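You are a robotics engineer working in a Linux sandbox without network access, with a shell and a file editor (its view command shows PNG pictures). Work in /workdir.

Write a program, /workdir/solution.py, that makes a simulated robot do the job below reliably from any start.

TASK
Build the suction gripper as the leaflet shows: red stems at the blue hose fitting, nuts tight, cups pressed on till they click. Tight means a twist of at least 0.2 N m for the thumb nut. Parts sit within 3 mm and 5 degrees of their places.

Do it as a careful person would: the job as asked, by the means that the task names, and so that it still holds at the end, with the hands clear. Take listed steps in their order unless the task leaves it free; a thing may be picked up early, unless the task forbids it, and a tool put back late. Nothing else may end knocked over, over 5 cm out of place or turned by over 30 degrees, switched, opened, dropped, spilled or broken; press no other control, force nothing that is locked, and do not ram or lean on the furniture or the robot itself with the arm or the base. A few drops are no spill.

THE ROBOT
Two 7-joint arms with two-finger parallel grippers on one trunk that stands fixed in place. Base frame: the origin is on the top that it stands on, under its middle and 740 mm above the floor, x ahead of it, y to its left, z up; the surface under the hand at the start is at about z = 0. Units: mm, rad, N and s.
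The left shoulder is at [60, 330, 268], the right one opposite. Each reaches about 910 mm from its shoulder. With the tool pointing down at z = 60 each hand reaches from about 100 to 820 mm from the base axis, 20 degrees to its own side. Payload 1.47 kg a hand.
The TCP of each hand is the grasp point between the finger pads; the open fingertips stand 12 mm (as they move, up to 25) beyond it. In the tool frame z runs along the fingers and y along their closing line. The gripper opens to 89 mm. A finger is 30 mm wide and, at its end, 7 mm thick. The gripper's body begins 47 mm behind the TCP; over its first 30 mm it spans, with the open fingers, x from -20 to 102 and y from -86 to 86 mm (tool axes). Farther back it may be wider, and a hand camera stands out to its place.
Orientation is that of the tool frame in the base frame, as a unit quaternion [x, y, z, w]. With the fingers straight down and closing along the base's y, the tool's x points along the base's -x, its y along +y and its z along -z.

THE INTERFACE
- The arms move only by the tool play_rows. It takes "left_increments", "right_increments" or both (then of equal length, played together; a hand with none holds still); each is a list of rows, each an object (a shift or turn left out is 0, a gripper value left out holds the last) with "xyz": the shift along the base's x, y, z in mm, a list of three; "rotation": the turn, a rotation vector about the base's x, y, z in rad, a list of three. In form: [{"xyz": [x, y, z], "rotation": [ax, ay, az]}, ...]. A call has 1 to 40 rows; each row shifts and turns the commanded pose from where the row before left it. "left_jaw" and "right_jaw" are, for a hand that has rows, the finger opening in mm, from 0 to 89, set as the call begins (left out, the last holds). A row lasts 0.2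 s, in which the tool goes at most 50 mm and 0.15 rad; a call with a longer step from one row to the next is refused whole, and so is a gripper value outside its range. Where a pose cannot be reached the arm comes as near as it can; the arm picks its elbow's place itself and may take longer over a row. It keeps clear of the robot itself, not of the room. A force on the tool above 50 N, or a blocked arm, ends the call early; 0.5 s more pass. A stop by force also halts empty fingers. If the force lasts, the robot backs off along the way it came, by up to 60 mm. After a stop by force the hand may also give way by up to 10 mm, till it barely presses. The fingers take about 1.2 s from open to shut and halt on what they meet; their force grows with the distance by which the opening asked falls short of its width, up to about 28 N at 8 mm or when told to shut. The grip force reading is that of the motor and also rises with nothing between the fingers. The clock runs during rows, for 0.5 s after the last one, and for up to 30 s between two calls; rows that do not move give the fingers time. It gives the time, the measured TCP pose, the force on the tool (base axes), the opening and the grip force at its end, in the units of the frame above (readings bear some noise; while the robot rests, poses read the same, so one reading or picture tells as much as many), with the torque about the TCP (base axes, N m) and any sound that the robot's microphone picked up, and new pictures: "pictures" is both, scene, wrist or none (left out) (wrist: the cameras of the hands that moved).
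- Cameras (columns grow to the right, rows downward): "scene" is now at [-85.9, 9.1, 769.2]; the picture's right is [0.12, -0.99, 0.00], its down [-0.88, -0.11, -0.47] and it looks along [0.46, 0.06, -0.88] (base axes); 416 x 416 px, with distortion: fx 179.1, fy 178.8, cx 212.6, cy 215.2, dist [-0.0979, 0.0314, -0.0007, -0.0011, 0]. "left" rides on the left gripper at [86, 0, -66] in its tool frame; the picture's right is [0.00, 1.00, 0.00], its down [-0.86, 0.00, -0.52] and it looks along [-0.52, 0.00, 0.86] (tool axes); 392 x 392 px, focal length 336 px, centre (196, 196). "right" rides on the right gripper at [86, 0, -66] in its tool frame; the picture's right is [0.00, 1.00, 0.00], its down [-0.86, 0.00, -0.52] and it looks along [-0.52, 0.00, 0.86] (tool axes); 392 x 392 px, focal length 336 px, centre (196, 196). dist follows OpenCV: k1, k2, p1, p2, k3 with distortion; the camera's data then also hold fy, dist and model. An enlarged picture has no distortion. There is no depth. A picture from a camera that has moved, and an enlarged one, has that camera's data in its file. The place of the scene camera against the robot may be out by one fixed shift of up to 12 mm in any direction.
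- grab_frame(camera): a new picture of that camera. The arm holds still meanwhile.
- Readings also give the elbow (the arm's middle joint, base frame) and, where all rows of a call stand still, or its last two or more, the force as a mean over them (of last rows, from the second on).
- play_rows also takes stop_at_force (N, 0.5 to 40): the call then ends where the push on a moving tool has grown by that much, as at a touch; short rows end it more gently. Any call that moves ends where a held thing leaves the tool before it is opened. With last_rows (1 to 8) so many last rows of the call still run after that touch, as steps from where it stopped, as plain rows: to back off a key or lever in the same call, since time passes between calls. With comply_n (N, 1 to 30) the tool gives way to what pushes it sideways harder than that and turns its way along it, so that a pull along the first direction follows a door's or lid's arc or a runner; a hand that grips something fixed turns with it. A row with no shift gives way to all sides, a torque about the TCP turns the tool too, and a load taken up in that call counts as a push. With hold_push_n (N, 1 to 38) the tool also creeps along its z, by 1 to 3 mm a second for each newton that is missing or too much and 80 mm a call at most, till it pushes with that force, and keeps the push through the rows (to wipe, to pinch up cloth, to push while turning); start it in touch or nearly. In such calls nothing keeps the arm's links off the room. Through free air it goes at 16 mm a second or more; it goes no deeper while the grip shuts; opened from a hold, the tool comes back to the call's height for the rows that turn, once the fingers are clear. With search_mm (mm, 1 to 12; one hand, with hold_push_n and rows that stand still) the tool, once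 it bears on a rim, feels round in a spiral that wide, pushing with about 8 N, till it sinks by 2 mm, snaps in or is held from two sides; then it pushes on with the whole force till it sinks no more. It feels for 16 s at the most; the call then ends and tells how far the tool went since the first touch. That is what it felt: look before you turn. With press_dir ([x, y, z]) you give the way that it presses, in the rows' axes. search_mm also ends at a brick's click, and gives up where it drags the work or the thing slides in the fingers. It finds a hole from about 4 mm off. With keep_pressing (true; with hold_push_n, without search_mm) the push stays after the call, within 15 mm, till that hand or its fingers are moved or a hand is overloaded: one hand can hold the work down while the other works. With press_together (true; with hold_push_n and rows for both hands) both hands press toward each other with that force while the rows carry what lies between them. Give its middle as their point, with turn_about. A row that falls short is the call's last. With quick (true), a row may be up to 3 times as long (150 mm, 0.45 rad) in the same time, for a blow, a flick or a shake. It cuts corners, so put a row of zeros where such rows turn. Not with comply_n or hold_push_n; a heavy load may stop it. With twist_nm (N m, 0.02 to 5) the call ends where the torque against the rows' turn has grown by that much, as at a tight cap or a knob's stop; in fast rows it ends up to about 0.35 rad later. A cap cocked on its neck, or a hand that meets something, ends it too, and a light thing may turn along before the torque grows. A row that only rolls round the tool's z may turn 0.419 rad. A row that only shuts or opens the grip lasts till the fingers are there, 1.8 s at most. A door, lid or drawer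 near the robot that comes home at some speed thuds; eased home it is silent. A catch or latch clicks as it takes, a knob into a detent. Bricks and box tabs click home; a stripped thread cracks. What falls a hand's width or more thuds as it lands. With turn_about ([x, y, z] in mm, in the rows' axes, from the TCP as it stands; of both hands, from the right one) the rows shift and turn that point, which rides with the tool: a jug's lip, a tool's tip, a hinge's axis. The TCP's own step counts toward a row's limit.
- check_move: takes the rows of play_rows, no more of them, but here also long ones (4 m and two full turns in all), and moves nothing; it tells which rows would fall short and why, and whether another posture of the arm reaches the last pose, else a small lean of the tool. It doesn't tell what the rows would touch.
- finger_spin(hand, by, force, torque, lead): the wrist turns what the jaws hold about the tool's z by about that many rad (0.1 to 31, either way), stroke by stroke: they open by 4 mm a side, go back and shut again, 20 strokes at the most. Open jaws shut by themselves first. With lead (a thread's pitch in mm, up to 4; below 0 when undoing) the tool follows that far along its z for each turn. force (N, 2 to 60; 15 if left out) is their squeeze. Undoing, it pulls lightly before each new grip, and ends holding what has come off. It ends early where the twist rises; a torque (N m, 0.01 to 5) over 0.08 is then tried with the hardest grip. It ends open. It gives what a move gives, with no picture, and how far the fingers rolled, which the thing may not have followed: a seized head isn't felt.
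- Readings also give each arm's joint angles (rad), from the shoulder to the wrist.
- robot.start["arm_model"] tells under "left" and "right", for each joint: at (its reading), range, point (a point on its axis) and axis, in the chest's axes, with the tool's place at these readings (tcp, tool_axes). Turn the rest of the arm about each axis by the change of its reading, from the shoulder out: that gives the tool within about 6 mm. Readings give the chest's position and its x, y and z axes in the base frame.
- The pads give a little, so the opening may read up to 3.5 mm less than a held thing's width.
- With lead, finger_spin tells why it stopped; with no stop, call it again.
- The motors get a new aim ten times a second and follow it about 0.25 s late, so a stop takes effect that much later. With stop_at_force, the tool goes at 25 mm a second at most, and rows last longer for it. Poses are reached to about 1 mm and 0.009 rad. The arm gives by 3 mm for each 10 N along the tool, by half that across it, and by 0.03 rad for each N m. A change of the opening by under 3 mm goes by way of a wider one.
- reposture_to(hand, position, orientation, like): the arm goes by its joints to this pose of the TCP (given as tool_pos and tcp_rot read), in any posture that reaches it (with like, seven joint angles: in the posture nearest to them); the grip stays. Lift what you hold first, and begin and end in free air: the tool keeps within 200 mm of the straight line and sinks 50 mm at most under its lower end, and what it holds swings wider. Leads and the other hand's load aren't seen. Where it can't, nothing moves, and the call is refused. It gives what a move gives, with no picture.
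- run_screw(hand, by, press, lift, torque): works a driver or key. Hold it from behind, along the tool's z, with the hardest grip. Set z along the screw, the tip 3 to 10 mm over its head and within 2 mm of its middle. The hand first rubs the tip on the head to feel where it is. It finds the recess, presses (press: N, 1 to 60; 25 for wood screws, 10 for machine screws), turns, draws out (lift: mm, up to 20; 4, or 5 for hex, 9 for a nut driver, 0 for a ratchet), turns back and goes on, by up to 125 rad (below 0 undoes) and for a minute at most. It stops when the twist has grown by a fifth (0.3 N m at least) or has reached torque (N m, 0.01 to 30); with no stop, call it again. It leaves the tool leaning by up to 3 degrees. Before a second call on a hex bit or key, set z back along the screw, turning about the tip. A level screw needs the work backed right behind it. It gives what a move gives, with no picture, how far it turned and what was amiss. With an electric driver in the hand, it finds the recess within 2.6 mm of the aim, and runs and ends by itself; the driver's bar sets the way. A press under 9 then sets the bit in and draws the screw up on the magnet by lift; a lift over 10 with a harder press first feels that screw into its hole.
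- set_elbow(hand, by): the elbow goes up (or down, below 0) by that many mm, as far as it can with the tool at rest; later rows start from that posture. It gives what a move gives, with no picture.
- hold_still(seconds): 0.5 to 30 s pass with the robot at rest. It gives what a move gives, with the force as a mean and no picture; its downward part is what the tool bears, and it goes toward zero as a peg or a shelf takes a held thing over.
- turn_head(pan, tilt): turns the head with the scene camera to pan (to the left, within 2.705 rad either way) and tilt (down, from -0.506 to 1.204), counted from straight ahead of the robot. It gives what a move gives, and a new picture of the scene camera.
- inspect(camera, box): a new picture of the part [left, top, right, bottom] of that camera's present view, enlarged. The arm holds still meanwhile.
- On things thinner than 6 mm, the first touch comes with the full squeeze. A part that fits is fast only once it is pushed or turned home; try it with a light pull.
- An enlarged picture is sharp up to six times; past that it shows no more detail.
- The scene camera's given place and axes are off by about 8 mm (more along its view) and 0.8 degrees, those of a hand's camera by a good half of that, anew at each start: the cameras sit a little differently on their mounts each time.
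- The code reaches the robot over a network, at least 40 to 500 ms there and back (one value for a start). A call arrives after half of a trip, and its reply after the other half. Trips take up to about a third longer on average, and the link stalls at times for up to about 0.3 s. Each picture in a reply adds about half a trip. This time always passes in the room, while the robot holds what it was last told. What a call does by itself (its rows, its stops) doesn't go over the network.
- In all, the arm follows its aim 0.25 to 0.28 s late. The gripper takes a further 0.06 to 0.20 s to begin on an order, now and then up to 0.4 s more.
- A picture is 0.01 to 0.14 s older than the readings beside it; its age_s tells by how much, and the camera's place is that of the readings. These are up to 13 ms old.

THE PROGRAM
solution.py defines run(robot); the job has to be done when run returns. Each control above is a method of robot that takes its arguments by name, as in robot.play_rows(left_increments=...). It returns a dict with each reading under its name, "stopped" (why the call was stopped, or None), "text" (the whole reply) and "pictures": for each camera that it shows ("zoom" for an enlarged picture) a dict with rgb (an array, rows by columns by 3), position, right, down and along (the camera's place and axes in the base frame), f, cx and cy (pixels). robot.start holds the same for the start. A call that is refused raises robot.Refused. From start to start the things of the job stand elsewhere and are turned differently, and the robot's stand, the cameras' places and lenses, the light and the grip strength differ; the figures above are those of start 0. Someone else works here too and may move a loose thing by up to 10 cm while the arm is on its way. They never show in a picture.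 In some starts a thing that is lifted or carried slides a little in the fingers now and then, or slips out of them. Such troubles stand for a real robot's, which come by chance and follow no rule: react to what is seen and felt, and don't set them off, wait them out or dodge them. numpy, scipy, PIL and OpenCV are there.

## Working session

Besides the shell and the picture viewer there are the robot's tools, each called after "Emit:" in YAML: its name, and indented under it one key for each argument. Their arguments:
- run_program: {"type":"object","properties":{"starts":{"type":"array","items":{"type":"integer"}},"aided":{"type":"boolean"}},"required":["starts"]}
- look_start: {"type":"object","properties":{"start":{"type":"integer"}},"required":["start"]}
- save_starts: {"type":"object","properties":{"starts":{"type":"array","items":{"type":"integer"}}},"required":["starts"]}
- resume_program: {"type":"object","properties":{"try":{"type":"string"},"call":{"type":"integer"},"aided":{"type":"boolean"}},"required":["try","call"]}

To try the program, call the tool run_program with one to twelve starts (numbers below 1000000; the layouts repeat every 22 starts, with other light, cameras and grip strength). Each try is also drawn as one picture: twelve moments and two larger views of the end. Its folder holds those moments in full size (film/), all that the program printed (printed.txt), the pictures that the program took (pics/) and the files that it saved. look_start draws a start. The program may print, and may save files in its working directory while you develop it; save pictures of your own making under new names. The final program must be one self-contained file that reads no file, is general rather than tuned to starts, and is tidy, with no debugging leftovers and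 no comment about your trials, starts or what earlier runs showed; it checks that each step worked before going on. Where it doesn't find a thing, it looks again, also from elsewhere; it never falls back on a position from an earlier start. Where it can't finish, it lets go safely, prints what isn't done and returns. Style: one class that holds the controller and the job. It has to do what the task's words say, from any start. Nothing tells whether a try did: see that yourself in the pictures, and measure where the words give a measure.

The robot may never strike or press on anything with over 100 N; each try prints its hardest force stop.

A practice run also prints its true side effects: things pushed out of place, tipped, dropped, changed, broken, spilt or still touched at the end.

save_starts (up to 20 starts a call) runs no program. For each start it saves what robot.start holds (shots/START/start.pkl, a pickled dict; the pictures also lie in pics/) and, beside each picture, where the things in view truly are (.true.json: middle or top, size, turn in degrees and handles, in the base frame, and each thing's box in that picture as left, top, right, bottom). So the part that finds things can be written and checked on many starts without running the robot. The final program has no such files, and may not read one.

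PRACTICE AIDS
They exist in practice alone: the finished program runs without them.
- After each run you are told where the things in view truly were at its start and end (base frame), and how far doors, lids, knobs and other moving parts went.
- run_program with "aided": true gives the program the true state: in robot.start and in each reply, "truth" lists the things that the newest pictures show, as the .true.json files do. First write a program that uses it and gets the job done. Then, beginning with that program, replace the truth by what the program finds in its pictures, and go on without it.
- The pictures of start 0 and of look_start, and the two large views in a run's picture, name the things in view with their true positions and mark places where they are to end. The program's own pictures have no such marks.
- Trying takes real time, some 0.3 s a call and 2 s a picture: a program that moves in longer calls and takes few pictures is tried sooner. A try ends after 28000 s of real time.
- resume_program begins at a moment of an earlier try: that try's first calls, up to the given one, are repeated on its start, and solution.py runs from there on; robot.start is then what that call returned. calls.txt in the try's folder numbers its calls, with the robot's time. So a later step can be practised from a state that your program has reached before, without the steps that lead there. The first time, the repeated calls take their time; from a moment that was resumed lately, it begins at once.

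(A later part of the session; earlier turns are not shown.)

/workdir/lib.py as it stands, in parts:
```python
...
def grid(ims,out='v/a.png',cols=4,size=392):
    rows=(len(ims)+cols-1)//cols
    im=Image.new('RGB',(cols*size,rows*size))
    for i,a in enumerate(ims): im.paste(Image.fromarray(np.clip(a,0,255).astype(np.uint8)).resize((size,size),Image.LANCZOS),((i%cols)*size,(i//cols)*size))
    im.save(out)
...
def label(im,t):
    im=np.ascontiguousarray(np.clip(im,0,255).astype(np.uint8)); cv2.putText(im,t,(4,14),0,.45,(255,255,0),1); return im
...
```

View /workdir/v/a.png

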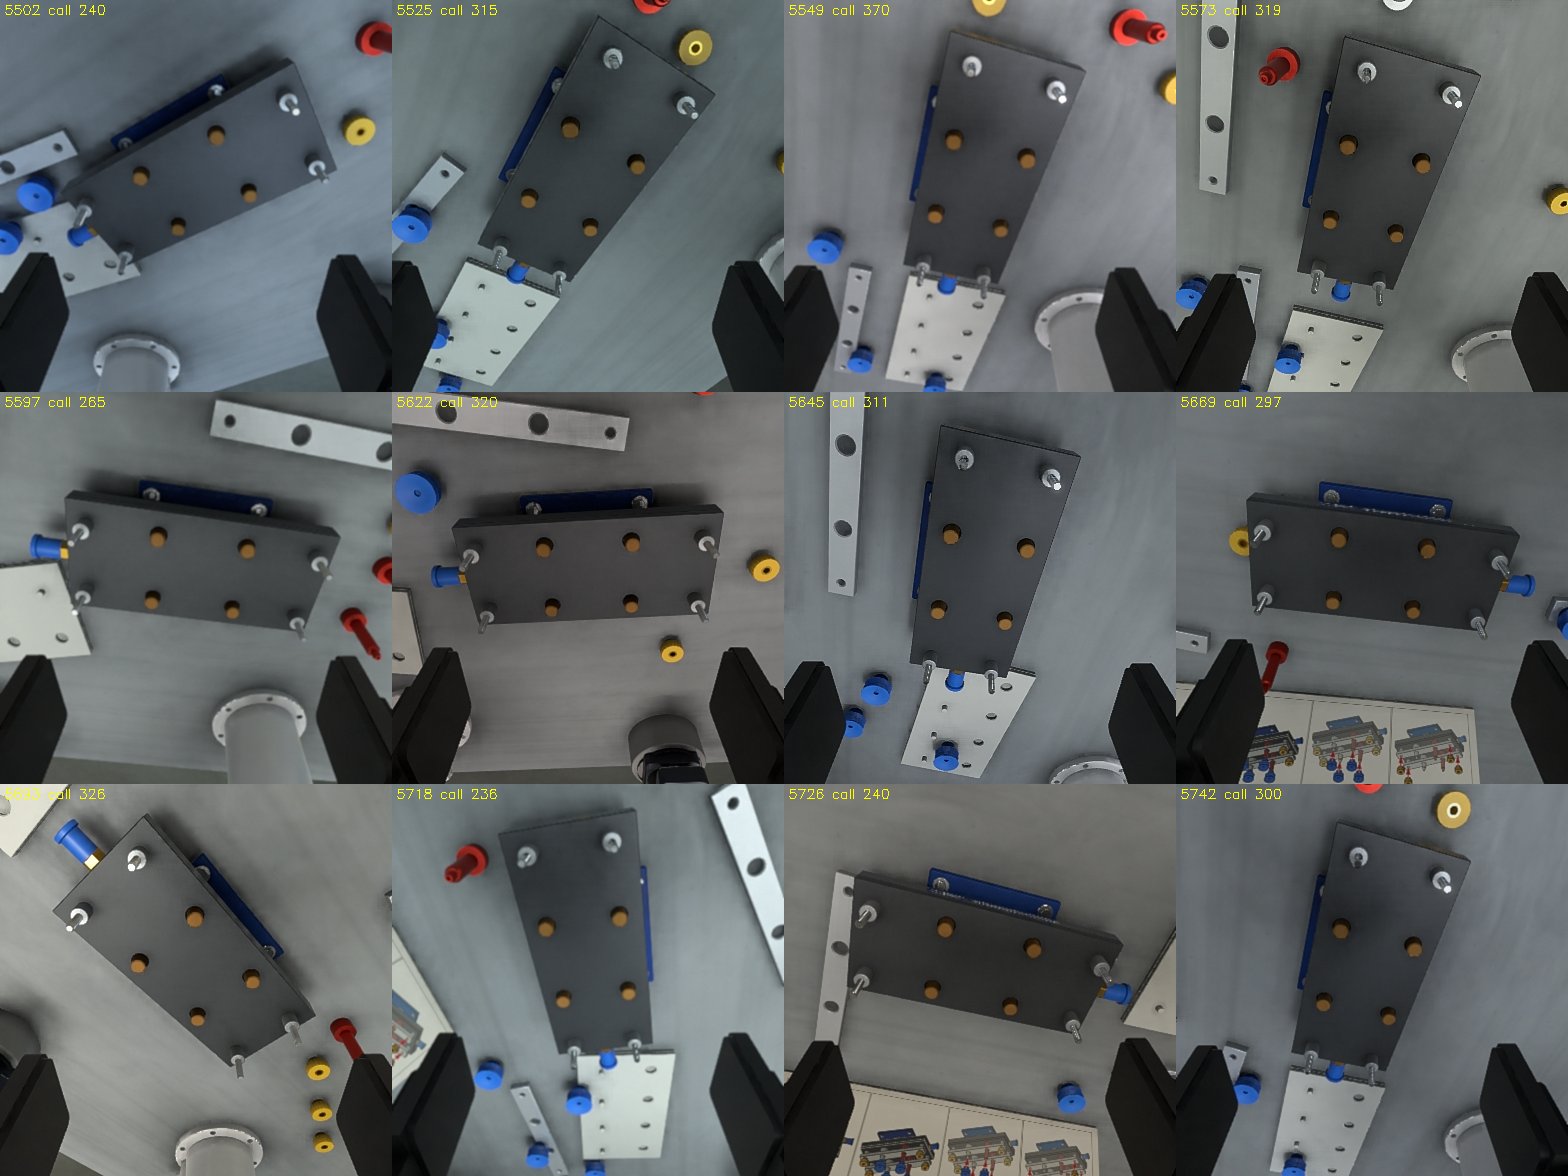

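View /workdir/v/b.png

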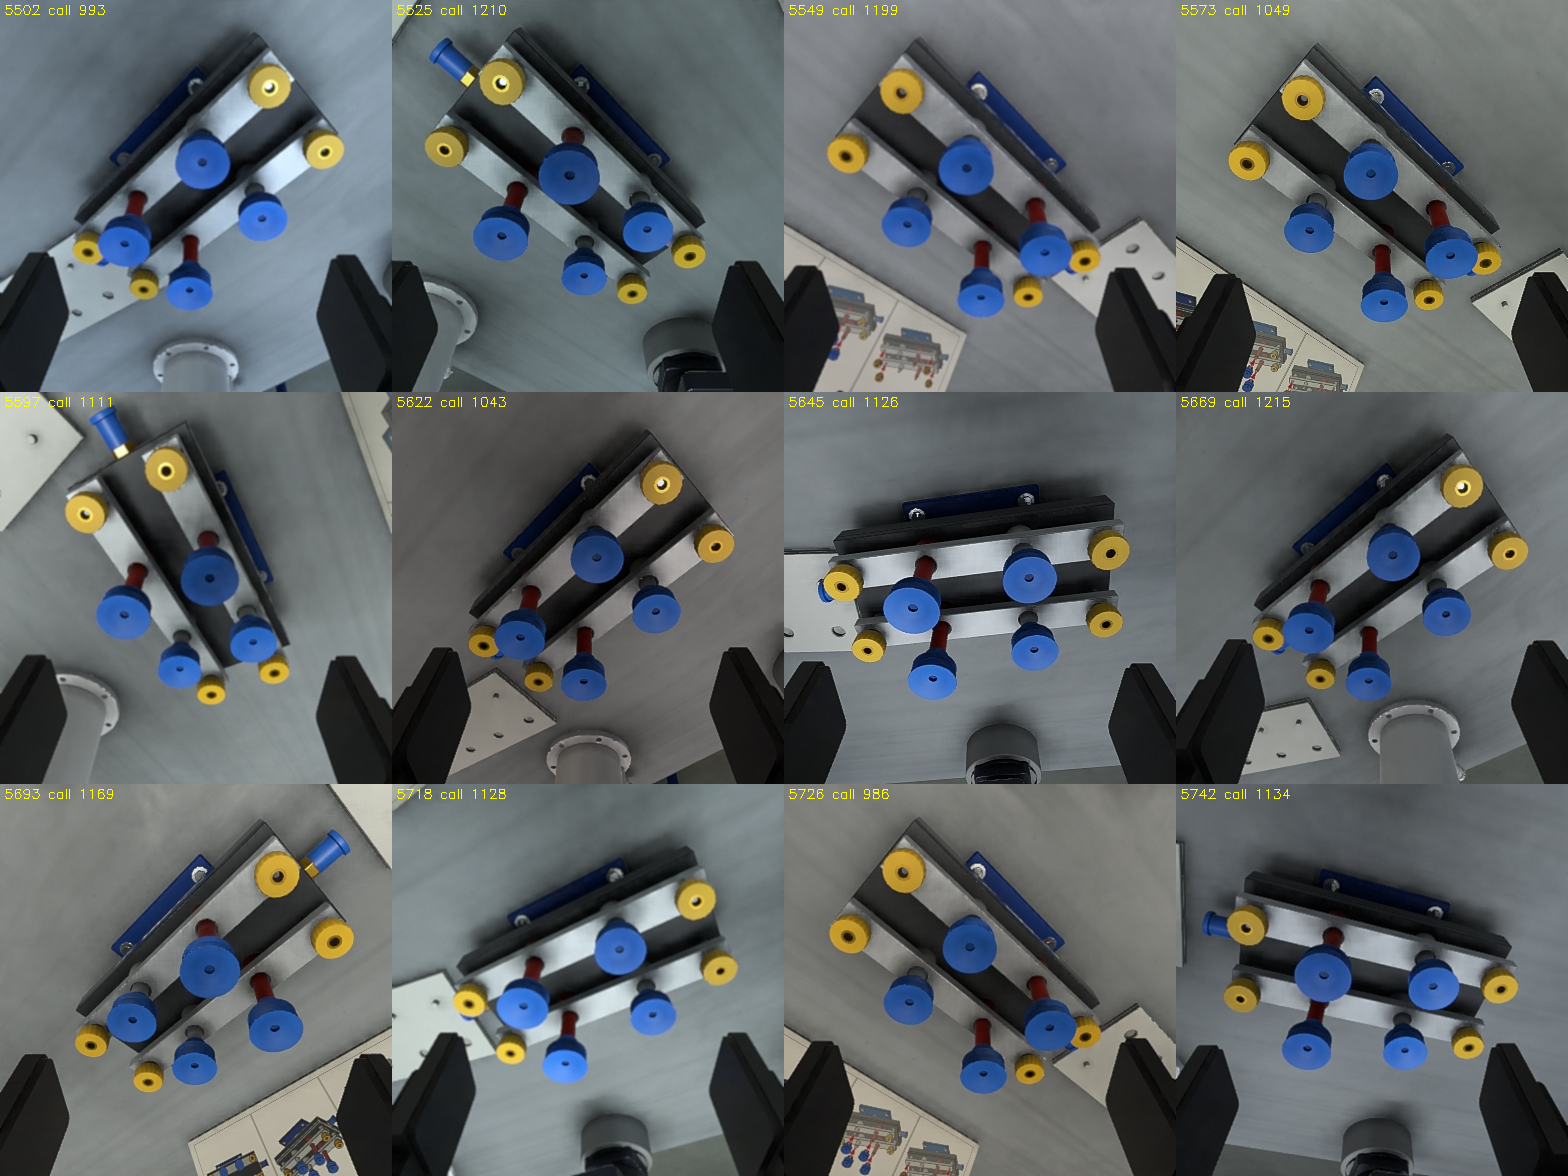

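Emit:
run_program:
  starts: [6601,6626,6652,6676,6699,6724,6748,6772,6795,6819]

```text
start 6601: the program ran to its end; ended at 1803 s after 1024 calls; force stops 0; side effects: none; picture: runs/039_start6601/film.png
truly, at the start (base frame, mm): dust filter middle [474.0, -21.0, 9.0], turned -16.0 degrees; long stem middle [300.0, -361.0, 34.0], turned -42.0 degrees; dust filter middle [484.0, -88.0, 9.0], turned -105.0 degrees; short stem middle [300.0, -495.0, 25.0], turned -86.0 degrees; clamp bar middle [407.0, 114.0, 5.0], turned -98.0 degrees; clamp bar middle [439.0, -496.0, 5.0], turned 94.0 degrees; thumb nut middle [241.0, -355.0, 9.0], turned -102.0 degrees; suction cup middle [283.0, 142.0, 23.0], turned 17.0 degrees; suction cup middle [444.0, 172.0, 13.0], turned -70.0 degrees; suction cup middle [392.0, 64.0, 23.0], turned -146.0 degrees; thumb nut middle [85.0, -532.0, 9.0], turned 30.0 degrees; suction cup middle [385.0, -95.0, 13.0], turned -44.0 degrees; leaflet middle [620.0, -196.0, 133.0], turned -92.0 degrees; parts board middle [292.0, 75.0, 9.0], turned -90.0 degrees
truly, at the end (base frame, mm): long stem middle [331.0, -175.0, 82.0], turned -24.0 degrees; long stem middle [272.0, -174.0, 82.0], turned 3.0 degrees; short stem middle [272.0, -247.0, 73.0], turned 156.0 degrees; short stem middle [332.0, -246.0, 73.0], turned -42.0 degrees; clamp bar middle [331.0, -210.0, 67.0], turned 90.0 degrees; clamp bar middle [272.0, -211.0, 67.0], turned 90.0 degrees; thumb nut middle [332.0, -116.0, 81.0], turned -40.0 degrees; suction cup middle [272.0, -174.0, 119.0], turned 2.0 degrees; thumb nut middle [332.0, -304.0, 81.0], turned 13.0 degrees; suction cup middle [331.0, -175.0, 119.0], turned -86.0 degrees; thumb nut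 middle [272.0, -116.0, 81.0], turned -60.0 degrees; suction cup middle [272.0, -247.0, 101.0], turned -79.0 degrees; thumb nut middle [272.0, -304.0, 81.0], turned 93.0 degrees; suction cup middle [332.0, -246.0, 101.0], turned -60.0 degrees; steel parts dish middle [637.0, 240.0, 21.0], turned -90.0 degrees; parts board middle [292.0, 75.0, 9.0], turned -90.0 degrees
All parts of the suction gripper are fitted.

start 6626: the program ran to its end; ended at 2076 s after 1221 calls; force stops 0; side effects: none; picture: runs/039_start6626/film.png
truly, at the start (base frame, mm): dust filter middle [254.0, 353.0, 9.0], turned 178.0 degrees; long stem middle [274.0, -474.0, 34.0], turned 166.0 degrees; long stem middle [142.0, -234.0, 34.0], turned -25.0 degrees; short stem middle [231.0, -246.0, 25.0], turned -77.0 degrees; short stem middle [335.0, -466.0, 25.0], turned 138.0 degrees; clamp bar middle [444.0, 151.0, 5.0], turned -82.0 degrees; clamp bar middle [447.0, -320.0, 5.0], turned -109.0 degrees; thumb nut middle [306.0, -251.0, 9.0], turned -89.0 degrees; suction cup middle [360.0, 290.0, 13.0], turned 58.0 degrees; thumb nut middle [352.0, -241.0, 9.0], turned -104.0 degrees; suction cup middle [404.0, 221.0, 13.0], turned 176.0 degrees; thumb nut middle [209.0, -397.0, 9.0], turned 121.0 degrees; suction cup middle [473.0, 125.0, 15.0], turned 92.0 degrees; suction cup middle [485.0, 47.0, 14.0], turned -62.0 degrees; leaflet middle [617.0, -82.0, 133.0], turned -87.0 degrees; parts board middle [292.0, 175.0, 9.0], turned -90.0 degrees
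truly, at the end (base frame, mm): long stem middle [272.0, -73.0, 82.0], turned 120.0 degrees; short stem middle [272.0, -146.0, 73.0], turned -162.0 degrees; clamp bar middle [332.0, -111.0, 67.0], turned -90.0 degrees; clamp bar middle [272.0, -109.0, 67.0], turned -90.0 degrees; thumb nut middle [272.0, -16.0, 81.0], turned -86.0 degrees; suction cup middle [272.0, -146.0, 101.0], turned -3.0 degrees; thumb nut middle [332.0, -204.0, 81.0], turned 156.0 degrees; suction cup middle [332.0, -74.0, 119.0], turned 145.0 degrees; thumb nut middle [332.0, -16.0, 81.0], turned 155.0 degrees; suction cup middle [272.0, -73.0, 119.0], turned -19.0 degrees; thumb nut middle [272.0, -204.0, 81.0], turned -19.0 degrees; suction cup middle [332.0, -147.0, 101.0], turned -141.0 degrees; parts board middle [292.0, 175.0, 9.0], turned -90.0 degrees; steel parts dish middle [637.0, 340.0, 21.0], turned -90.0 degrees
All parts of the suction gripper are fitted.

start 6652: the program ran to its end; ended at 1754 s after 1121 calls; force stops 0; side effects: none; picture: runs/039_start6652/film.png
truly, at the start (base frame, mm): long stem middle [331.0, -165.0, 34.0], turned -58.0 degrees; long stem middle [189.0, 28.0, 34.0], turned 34.0 degrees; short stem middle [270.0, -21.0, 25.0], turned 71.0 degrees; short stem middle [356.0, -266.0, 25.0], turned -120.0 degrees; clamp bar middle [413.0, 419.0, 5.0], turned -107.0 degrees; clamp bar middle [383.0, -16.0, 5.0], turned 87.0 degrees; thumb nut middle [177.0, 102.0, 9.0], turned -131.0 degrees; suction cup middle [322.0, 623.0, 13.0], turned 117.0 degrees; thumb nut middle [120.0, -46.0, 9.0], turned -79.0 degrees; suction cup middle [411.0, 493.0, 13.0], turned 177.0 degrees; thumb nut middle [184.0, -139.0, 9.0], turned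 33.0 degrees; suction cup middle [441.0, 425.0, 13.0], turned -146.0 degrees; thumb nut middle [330.0, -59.0, 9.0], turned -112.0 degrees; suction cup middle [412.0, 331.0, 13.0], turned 140.0 degrees; parts board middle [292.0, 475.0, 9.0], turned -90.0 degrees; leaflet middle [632.0, 227.0, 133.0], turned -90.0 degrees
truly, at the end (base frame, mm): long stem middle [332.0, 225.0, 82.0], turned -28.0 degrees; long stem middle [271.0, 226.0, 82.0], turned 34.0 degrees; short stem middle [272.0, 155.0, 73.0], turned 85.0 degrees; short stem middle [332.0, 154.0, 73.0], turned -76.0 degrees; clamp bar middle [333.0, 190.0, 67.0], turned -90.0 degrees; clamp bar middle [272.0, 191.0, 67.0], turned 90.0 degrees; thumb nut middle [272.0, 284.0, 81.0], turned -143.0 degrees; suction cup middle [271.0, 226.0, 119.0], turned 41.0 degrees; thumb nut middle [272.0, 96.0, 81.0], turned -152.0 degrees; suction cup middle [332.0, 154.0, 101.0], turned 132.0 degrees; thumb nut middle [332.0, 96.0, 81.0], turned -53.0 degrees; suction cup middle [272.0, 155.0, 101.0], turned -176.0 degrees; thumb nut middle [332.0, 284.0, 81.0], turned -48.0 degrees; suction cup middle [332.0, 225.0, 119.0], turned 110.0 degrees; parts board middle [292.0, 475.0, 9.0], turned -90.0 degrees; torch middle [667.0, -250.0, 22.0], turned -104.0 degrees
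All parts of the suction gripper are fitted.

start 6676: the program ran to its end; ended at 2218 s after 1209 calls; force stops 0; side effects: none; picture: runs/039_start6676/film.png
truly, at the start (base frame, mm): long stem middle [383.0, -133.0, 34.0], turned 77.0 degrees; long stem middle [188.0, 64.0, 34.0], turned 23.0 degrees; dust filter middle [390.0, 162.0, 9.0], turned 94.0 degrees; short stem middle [314.0, -194.0, 25.0], turned 160.0 degrees; dust filter middle [466.0, 96.0, 9.0], turned -61.0 degrees; short stem middle [458.0, -247.0, 25.0], turned -113.0 degrees; clamp bar middle [439.0, 245.0, 5.0], turned -91.0 degrees; clamp bar middle [442.0, -73.0, 5.0], turned 93.0 degrees; thumb nut middle [296.0, -71.0, 9.0], turned 58.0 degrees; suction cup middle [256.0, 450.0, 23.0], turned -172.0 degrees; thumb nut middle [136.0, -225.0, 9.0], turned -146.0 degrees; suction cup middle [363.0, 398.0, 13.0], turned 105.0 degrees; thumb nut middle [361.0, -264.0, 9.0], turned -60.0 degrees; suction cup middle [459.0, 362.0, 13.0], turned -30.0 degrees; thumb nut middle [273.0, -258.0, 9.0], turned 154.0 degrees; suction cup middle [383.0, 327.0, 13.0], turned 127.0 degrees
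truly, at the end (base frame, mm): long stem middle [332.0, 126.0, 82.0], turned 108.0 degrees; long stem middle [273.0, 126.0, 82.0], turned 23.0 degrees; short stem middle [272.0, 54.0, 73.0], turned -178.0 degrees; short stem middle [332.0, 55.0, 73.0], turned -68.0 degrees; clamp bar middle [332.0, 90.0, 67.0], turned -90.0 degrees; clamp bar middle [272.0, 91.0, 67.0], turned 90.0 degrees; thumb nut middle [272.0, 184.0, 81.0], turned 166.0 degrees; suction cup middle [273.0, 126.0, 119.0], turned 113.0 degrees; thumb nut middle [332.0, -4.0, 81.0], turned 111.0 degrees; suction cup middle [332.0, 126.0, 119.0], turned 60.0 degrees; thumb nut middle [272.0, -4.0, 81.0], turned -29.0 degrees; suction cup middle [332.0, 55.0, 101.0], turned -30.0 degrees; thumb nut middle [332.0, 184.0, 81.0], turned -104.0 degrees; suction cup middle [272.0, 54.0, 101.0], turned 86.0 degrees; parts board middle [292.0, 375.0, 9.0], turned -90.0 degrees; torch middle [667.0, -350.0, 22.0], turned -104.0 degrees
Trying again: a filter slipped out.
Trying again: a filter slipped out.
Trying again: a grey stem slipped out.
Trying again: a nut slipped out.
All parts of the suction gripper are fitted.

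start 6699: the program ran to its end; ended at 1367 s after 922 calls; force stops 0; side effects: none; picture: runs/039_start6699/film.png
truly, at the start (base frame, mm): long stem middle [358.0, -382.0, 34.0], turned -16.0 degrees; dust filter middle [493.0, 148.0, 9.0], turned 31.0 degrees; long stem middle [236.0, -271.0, 34.0], turned 84.0 degrees; short stem middle [333.0, -268.0, 25.0], turned 155.0 degrees; short stem middle [418.0, -469.0, 25.0], turned 158.0 degrees; clamp bar middle [412.0, -60.0, 5.0], turned -106.0 degrees; clamp bar middle [429.0, -299.0, 5.0], turned -104.0 degrees; thumb nut middle [285.0, -296.0, 9.0], turned -98.0 degrees; suction cup middle [271.0, 296.0, 15.0], turned 3.0 degrees; thumb nut middle [156.0, -259.0, 9.0], turned 0.0 degrees; suction cup middle [214.0, 183.0, 23.0], turned 50.0 degrees; suction cup middle [439.0, 162.0, 13.0], turned -130.0 degrees; thumb nut middle [362.0, -578.0, 9.0], turned -18.0 degrees; suction cup middle [318.0, 98.0, 13.0], turned 102.0 degrees; leaflet middle [594.0, -165.0, 133.0], turned -93.0 degrees; parts board middle [229.0, 168.0, 9.0], turned -81.0 degrees
truly, at the end (base frame, mm): long stem middle [272.0, -74.0, 82.0], turned 44.0 degrees; short stem middle [272.0, -146.0, 73.0], turned -175.0 degrees; clamp bar middle [272.0, -109.0, 67.0], turned -90.0 degrees; clamp bar middle [332.0, -109.0, 67.0], turned -90.0 degrees; thumb nut middle [272.0, -16.0, 81.0], turned -147.0 degrees; suction cup middle [272.0, -74.0, 119.0], turned -56.0 degrees; thumb nut middle [332.0, -16.0, 81.0], turned -43.0 degrees; suction cup middle [272.0, -146.0, 101.0], turned 34.0 degrees; thumb nut middle [272.0, -204.0, 81.0], turned -114.0 degrees; suction cup middle [332.0, -74.0, 119.0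], turned -161.0 degrees; thumb nut middle [332.0, -204.0, 81.0], turned -44.0 degrees; suction cup middle [332.0, -146.0, 101.0], turned 86.0 degrees; parts board middle [229.0, 168.0, 9.0], turned -81.0 degrees; steel parts dish middle [637.0, 340.0, 21.0], turned -90.0 degrees
All parts of the suction gripper are fitted.

start 6724: the program ran to its end; ended at 1625 s after 1111 calls; force stops 0; side effects: none; picture: runs/039_start6724/film.png
truly, at the start (base frame, mm): dust filter middle [336.0, 625.0, 9.0], turned -90.0 degrees; long stem middle [339.0, -129.0, 34.0], turned 16.0 degrees; dust filter middle [407.0, 208.0, 9.0], turned 85.0 degrees; long stem middle [297.0, 9.0, 34.0], turned -173.0 degrees; short stem middle [339.0, -42.0, 25.0], turned -119.0 degrees; short stem middle [276.0, -195.0, 25.0], turned 15.0 degrees; clamp bar middle [404.0, 387.0, 5.0], turned -79.0 degrees; clamp bar middle [430.0, -116.0, 5.0], turned 106.0 degrees; thumb nut middle [75.0, 79.0, 9.0], turned 60.0 degrees; suction cup middle [322.0, 559.0, 23.0], turned -90.0 degrees; thumb nut middle [136.0, -59.0, 9.0], turned -124.0 degrees; suction cup middle [399.0, 523.0, 13.0], turned 157.0 degrees; thumb nut middle [204.0, -22.0, 9.0], turned -106.0 degrees; suction cup middle [361.0, 348.0, 14.0], turned 110.0 degrees; thumb nut middle [80.0, -108.0, 9.0], turned 45.0 degrees; suction cup middle [442.0, 334.0, 13.0], turned 148.0 degrees
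truly, at the end (base frame, mm): long stem middle [332.0, 227.0, 82.0], turned 47.0 degrees; long stem middle [272.0, 226.0, 82.0], turned -157.0 degrees; short stem middle [272.0, 154.0, 73.0], turned -104.0 degrees; short stem middle [332.0, 154.0, 73.0], turned 45.0 degrees; clamp bar middle [272.0, 189.0, 67.0], turned -90.0 degrees; clamp bar middle [331.0, 191.0, 67.0], turned -90.0 degrees; thumb nut middle [332.0, 96.0, 81.0], turned 59.0 degrees; suction cup middle [332.0, 227.0, 119.0], turned -149.0 degrees; thumb nut middle [332.0, 284.0, 81.0], turned -155.0 degrees; suction cup middle [272.0, 154.0, 101.0], turned 127.0 degrees; thumb nut middle [272.0, 284.0, 81.0], turned -153.0 degrees; suction cup middle [272.0, 226.0, 119.0], turned 102.0 degrees; thumb nut middle [272.0, 96.0, 81.0], turned -13.0 degrees; suction cup middle [332.0, 154.0, 101.0], turned 73.0 degrees; parts board middle [291.0, 474.0, 9.0], turned -90.0 degrees
Trying again: a nut did not go into its place.
Trying again: a cup slipped out.
All parts of the suction gripper are fitted.

start 6748: the program ran to its end; ended at 2466 s after 1461 calls; force stops 0; side effects: none; picture: runs/039_start6748/film.png
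truly, at the start (base frame, mm): long stem middle [217.0, -82.0, 34.0], turned -101.0 degrees; dust filter middle [374.0, 215.0, 9.0], turned -119.0 degrees; long stem middle [176.0, 29.0, 34.0], turned 35.0 degrees; short stem middle [316.0, -107.0, 25.0], turned -96.0 degrees; short stem middle [355.0, -288.0, 25.0], turned 56.0 degrees; clamp bar middle [382.0, 439.0, 5.0], turned 90.0 degrees; clamp bar middle [461.0, -172.0, 5.0], turned -148.0 degrees; thumb nut middle [77.0, -92.0, 9.0], turned 39.0 degrees; suction cup middle [419.0, 540.0, 13.0], turned -40.0 degrees; thumb nut middle [123.0, -8.0, 9.0], turned 83.0 degrees; suction cup middle [411.0, 477.0, 14.0], turned 93.0 degrees; thumb nut middle [109.0, -234.0, 9.0], turned -144.0 degrees; suction cup middle [356.0, 446.0, 13.0], turned -171.0 degrees; thumb nut middle [313.0, -209.0, 9.0], turned -92.0 degrees; suction cup middle [244.0, 333.0, 23.0], turned -101.0 degrees; leaflet middle [536.0, 178.0, 133.0], turned -94.0 degrees
truly, at the end (base frame, mm): long stem middle [283.0, 177.0, 82.0], turned -56.0 degrees; long stem middle [222.0, 176.0, 82.0], turned 50.0 degrees; short stem middle [222.0, 105.0, 73.0], turned -82.0 degrees; short stem middle [282.0, 104.0, 73.0], turned 117.0 degrees; clamp bar middle [282.0, 141.0, 67.0], turned 90.0 degrees; clamp bar middle [222.0, 141.0, 67.0], turned -90.0 degrees; thumb nut middle [222.0, 46.0, 81.0], turned -7.0 degrees; suction cup middle [283.0, 177.0, 119.0], turned -100.0 degrees; thumb nut middle [222.0, 234.0, 81.0], turned 23.0 degrees; suction cup middle [282.0, 104.0, 101.0], turned 140.0 degrees; thumb nut middle [282.0, 46.0, 81.0], turned -170.0 degrees; suction cup middle [222.0, 176.0, 119.0], turned 21.0 degrees; thumb nut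 middle [282.0, 234.0, 81.0], turned -95.0 degrees; suction cup middle [222.0, 105.0, 101.0], turned -101.0 degrees; parts board middle [252.0, 435.0, 9.0], turned -88.0 degrees; torch middle [617.0, -300.0, 22.0], turned -104.0 degrees
Trying again: a filter slipped out.
Trying again: a filter slipped out.
Trying again: a bar slipped out.
Trying again: a cup slipped out.
All parts of the suction gripper are fitted.

start 6772: the program ran to its end; ended at 1683 s after 1049 calls; force stops 0; side effects: none; picture: runs/039_start6772/film.png
truly, at the start (base frame, mm): long stem middle [279.0, -104.0, 34.0], turned 62.0 degrees; long stem middle [327.0, 51.0, 34.0], turned 164.0 degrees; short stem middle [194.0, 56.0, 25.0], turned -2.0 degrees; dust filter middle [488.0, 321.0, 9.0], turned 39.0 degrees; short stem middle [335.0, -229.0, 25.0], turned -95.0 degrees; clamp bar middle [481.0, 566.0, 5.0], turned -64.0 degrees; clamp bar middle [405.0, -40.0, 5.0], turned 98.0 degrees; thumb nut middle [144.0, 167.0, 9.0], turned -2.0 degrees; suction cup middle [419.0, 621.0, 13.0], turned 63.0 degrees; thumb nut middle [118.0, 6.0, 9.0], turned -1.0 degrees; suction cup middle [416.0, 532.0, 13.0], turned 8.0 degrees; thumb nut middle [84.0, -100.0, 9.0], turned 138.0 degrees; suction cup middle [497.0, 441.0, 13.0], turned 33.0 degrees; thumb nut middle [167.0, -135.0, 9.0], turned 72.0 degrees; suction cup middle [475.0, 367.0, 13.0], turned 156.0 degrees; leaflet middle [627.0, 174.0, 133.0], turned -89.0 degrees
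truly, at the end (base frame, mm): long stem middle [332.0, 226.0, 82.0], turned 77.0 degrees; long stem middle [272.0, 226.0, 82.0], turned 179.0 degrees; short stem middle [272.0, 154.0, 73.0], turned -2.0 degrees; short stem middle [332.0, 154.0, 73.0], turned -51.0 degrees; clamp bar middle [333.0, 191.0, 67.0], turned -90.0 degrees; clamp bar middle [272.0, 191.0, 67.0], turned 90.0 degrees; thumb nut middle [332.0, 96.0, 81.0], turned -2.0 degrees; suction cup middle [272.0, 226.0, 119.0], turned 4.0 degrees; thumb nut middle [272.0, 284.0, 81.0], turned -10.0 degrees; suction cup middle [332.0, 226.0, 119.0], turned -37.0 degrees; thumb nut middle [332.0, 284.0, 81.0], turned 97.0 degrees; suction cup middle [272.0, 154.0, 101.0], turned -58.0 degrees; thumb nut middle [272.0, 96.0, 81.0], turned -170.0 degrees; suction cup middle [332.0, 154.0, 101.0], turned 111.0 degrees; parts board middle [292.0, 475.0, 9.0], turned -90.0 degrees
All parts of the suction gripper are fitted.

start 6795: the program ran to its end; ended at 1511 s after 1059 calls; force stops 0; side effects: none; picture: runs/039_start6795/film.png
truly, at the start (base frame, mm): dust filter middle [314.0, 320.0, 9.0], turned -117.0 degrees; long stem middle [444.0, -324.0, 34.0], turned -65.0 degrees; long stem middle [440.0, -237.0, 34.0], turned -45.0 degrees; short stem middle [311.0, -372.0, 25.0], turned -95.0 degrees; short stem middle [328.0, -470.0, 25.0], turned -126.0 degrees; clamp bar middle [482.0, 190.0, 5.0], turned 92.0 degrees; clamp bar middle [499.0, -511.0, 5.0], turned 62.0 degrees; thumb nut middle [333.0, -264.0, 9.0], turned 116.0 degrees; suction cup middle [390.0, 251.0, 13.0], turned 29.0 degrees; thumb nut middle [256.0, -264.0, 9.0], turned 107.0 degrees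; suction cup middle [398.0, 192.0, 13.0], turned 8.0 degrees; thumb nut middle [214.0, -322.0, 9.0], turned 64.0 degrees; suction cup middle [364.0, 129.0, 15.0], turned 131.0 degrees; thumb nut middle [314.0, -539.0, 9.0], turned -100.0 degrees; suction cup middle [361.0, 77.0, 13.0], turned 89.0 degrees; leaflet middle [613.0, -134.0, 133.0], turned -91.0 degrees
truly, at the end (base frame, mm): long stem middle [331.0, -74.0, 82.0], turned -20.0 degrees; long stem middle [272.0, -74.0, 82.0], turned -14.0 degrees; short stem middle [272.0, -147.0, 73.0], turned -50.0 degrees; clamp bar middle [271.0, -111.0, 67.0], turned 90.0 degrees; clamp bar middle [331.0, -110.0, 67.0], turned 90.0 degrees; thumb nut middle [272.0, -16.0, 81.0], turned -125.0 degrees; suction cup middle [331.0, -74.0, 119.0], turned -17.0 degrees; thumb nut middle [332.0, -16.0, 81.0], turned 117.0 degrees; suction cup middle [272.0, -147.0, 101.0], turned -38.0 degrees; thumb nut middle [332.0, -204.0, 81.0], turned 11.0 degrees; suction cup middle [272.0, -74.0, 119.0], turned 116.0 degrees; thumb nut middle [272.0, -204.0, 81.0], turned -70.0 degrees; suction cup middle [332.0, -146.0, 101.0], turned 74.0 degrees; parts board middle [291.0, 175.0, 9.0], turned -90.0 degrees; steel parts dish middle [637.0, 340.0, 21.0], turned -90.0 degrees
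All parts of the suction gripper are fitted.

start 6819: the program ran to its end; ended at 1430 s after 984 calls; force stops 0; side effects: none; picture: runs/039_start6819/film.png
truly, at the start (base frame, mm): long stem middle [274.0, -213.0, 34.0], turned 86.0 degrees; long stem middle [167.0, -64.0, 34.0], turned 16.0 degrees; short stem middle [391.0, -41.0, 25.0], turned -41.0 degrees; short stem middle [248.0, -151.0, 25.0], turned -158.0 degrees; clamp bar middle [402.0, 376.0, 5.0], turned -89.0 degrees; clamp bar middle [411.0, -237.0, 5.0], turned 88.0 degrees; thumb nut middle [336.0, -61.0, 9.0], turned -137.0 degrees; suction cup middle [382.0, 490.0, 14.0], turned -169.0 degrees; thumb nut middle [298.0, -133.0, 9.0], turned -166.0 degrees; suction cup middle [464.0, 385.0, 13.0], turned 36.0 degrees; thumb nut middle [144.0, -143.0, 9.0], turned 102.0 degrees; suction cup middle [260.0, 255.0, 23.0], turned -87.0 degrees; thumb nut middle [150.0, -216.0, 9.0], turned 8.0 degrees; suction cup middle [449.0, 246.0, 13.0], turned 102.0 degrees; leaflet middle [612.0, 102.0, 133.0], turned -86.0 degrees; steel parts dish middle [637.0, 540.0, 21.0], turned -90.0 degrees
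truly, at the end (base frame, mm): long stem middle [332.0, 126.0, 82.0], turned 117.0 degrees; long stem middle [272.0, 126.0, 82.0], turned 16.0 degrees; short stem middle [272.0, 54.0, 73.0], turned -26.0 degrees; short stem middle [332.0, 54.0, 73.0], turned -128.0 degrees; clamp bar middle [333.0, 90.0, 67.0], turned -90.0 degrees; clamp bar middle [272.0, 91.0, 67.0], turned -90.0 degrees; thumb nut middle [272.0, 184.0, 81.0], turned -34.0 degrees; suction cup middle [332.0, 126.0, 119.0], turned 110.0 degrees; thumb nut middle [332.0, 184.0, 81.0], turned 108.0 degrees; suction cup middle [272.0, 126.0, 119.0], turned -39.0 degrees; thumb nut middle [272.0, -4.0, 81.0], turned -118.0 degrees; suction cup middle [332.0, 54.0, 101.0], turned -101.0 degrees; thumb nut middle [332.0, -4.0, 81.0], turned -29.0 degrees; suction cup middle [272.0, 54.0, 101.0], turned 57.0 degrees; parts board middle [228.0, 281.0, 9.0], turned -87.0 degrees; torch middle [667.0, -350.0, 22.0], turned -104.0 degrees
All parts of the suction gripper are fitted.
```

```bash
cd /workdir; for d in runs/039*; do cmp -s $d/solution.py solution.py && echo -n "same " || echo -n "DIFF "; done; echo; cat runs/03[89]*/printed.txt | sort | uniq -c
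cat > t_end.py <<'E'
exec(open('lib.py').read())
import os
A,B=[],[]
for d in sorted(glob.glob('runs/039*')):
    P={int(os.path.basename(f).split('_')[0]):f for f in glob.glob(d+'/pics/*.png')}
    R=[n for n in sorted(P) if n>60 and not P[n].endswith(('zoom.png','scene.png')) and all(P.get(n+k,'').endswith('zoom.png') for k in (1,2,3,4))]
    print(d,len(P),R)
    for L,n in((A,R[0]),(B,R[-1])):
        L.append(label(np.array(Image.open(P[n]).convert('RGB')),'%s call %d'%(d[-4:],n)))
grid(A+B,'v/a.png',cols=5,size=330)
E
python t_end.py
```

```text
same same same same same same same same same same 
     22 All parts of the suction gripper are fitted.
      1 Trying again: a bar slipped out.
      3 Trying again: a cup slipped out.
      4 Trying again: a filter slipped out.
      1 Trying again: a grey stem slipped out.
      1 Trying again: a nut did not go into its place.
      1 Trying again: a nut slipped out.
      1 Trying again: a red stem slipped out.
runs/039_start6601 198 [251, 389, 936]
runs/039_start6626 248 [331, 550, 1144, 1280]
runs/039_start6652 216 [388, 524, 1030, 1177]
runs/039_start6676 236 [459, 563, 635, 1144, 1271]
runs/039_start6699 174 [235, 409, 838, 974]
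runs/039_start6724 220 [335, 483, 954, 1029, 1166]
runs/039_start6748 290 [471, 697, 1233, 1428, 1525]
runs/039_start6772 202 [340, 983, 1104]
runs/039_start6795 193 [351, 483, 934, 1111]
runs/039_start6819 189 [282, 441, 896, 1037]
```

View /workdir/v/a.png

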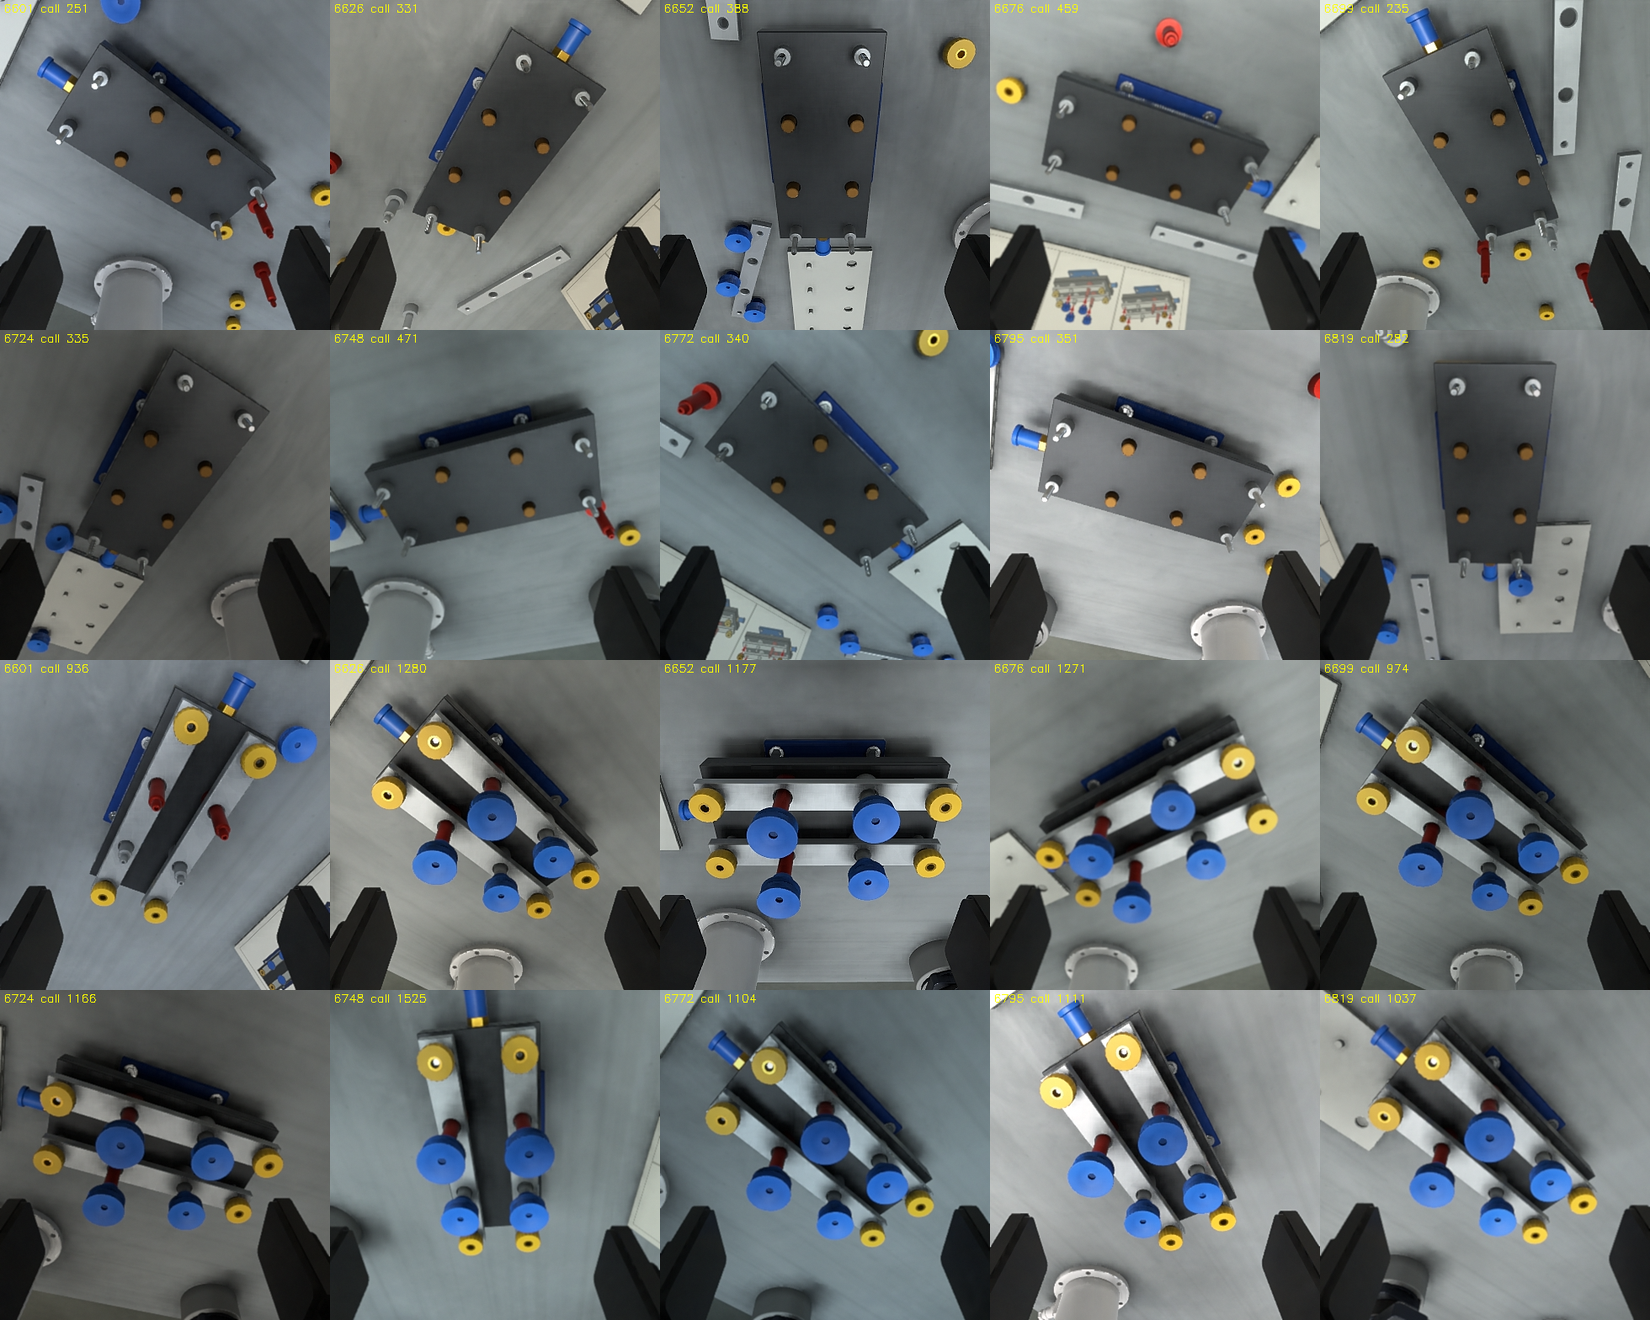

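View /workdir/runs/039_start6601/film.png

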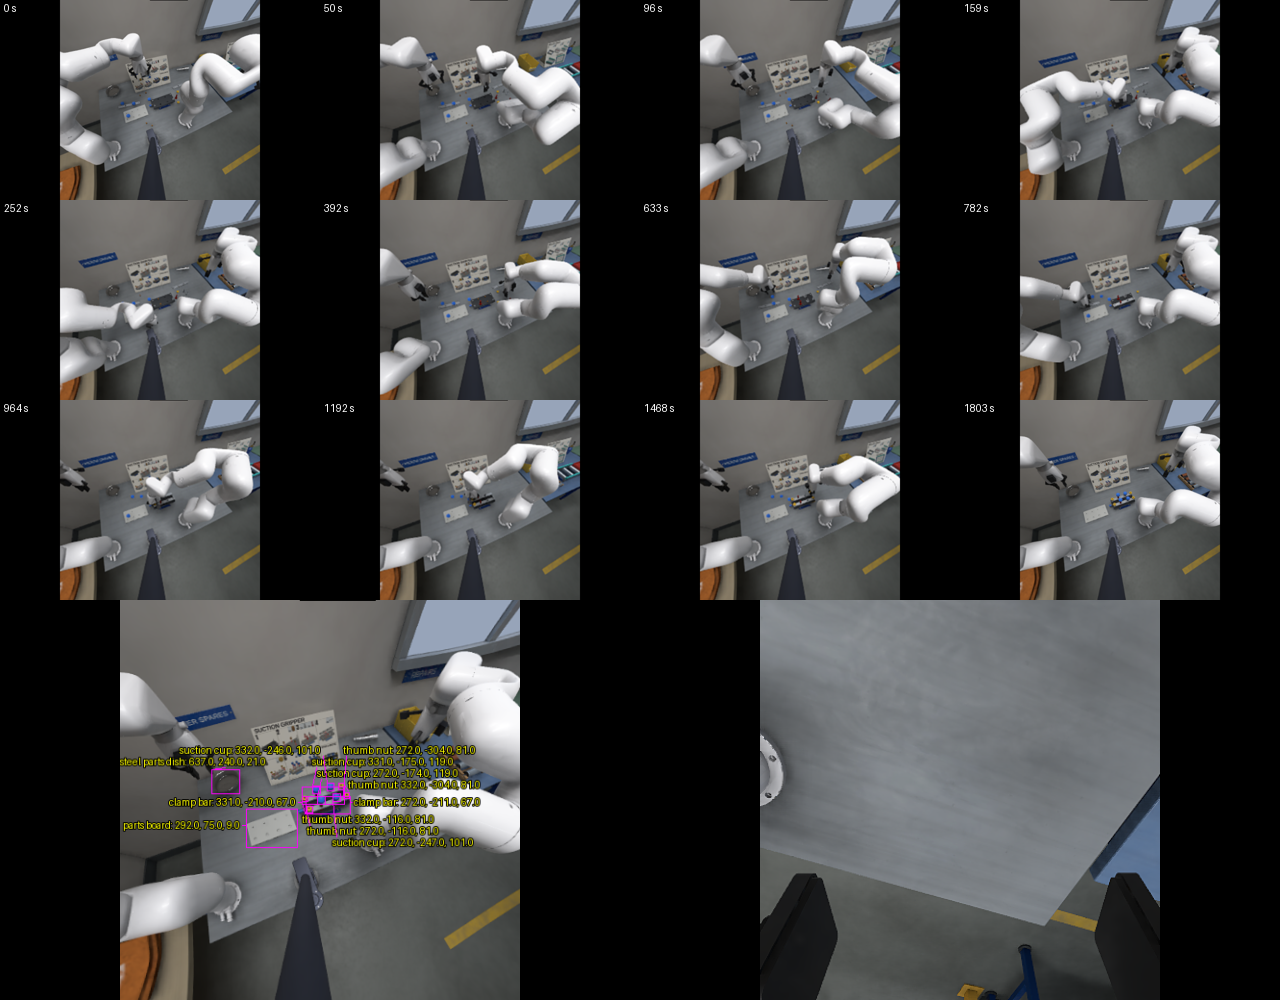

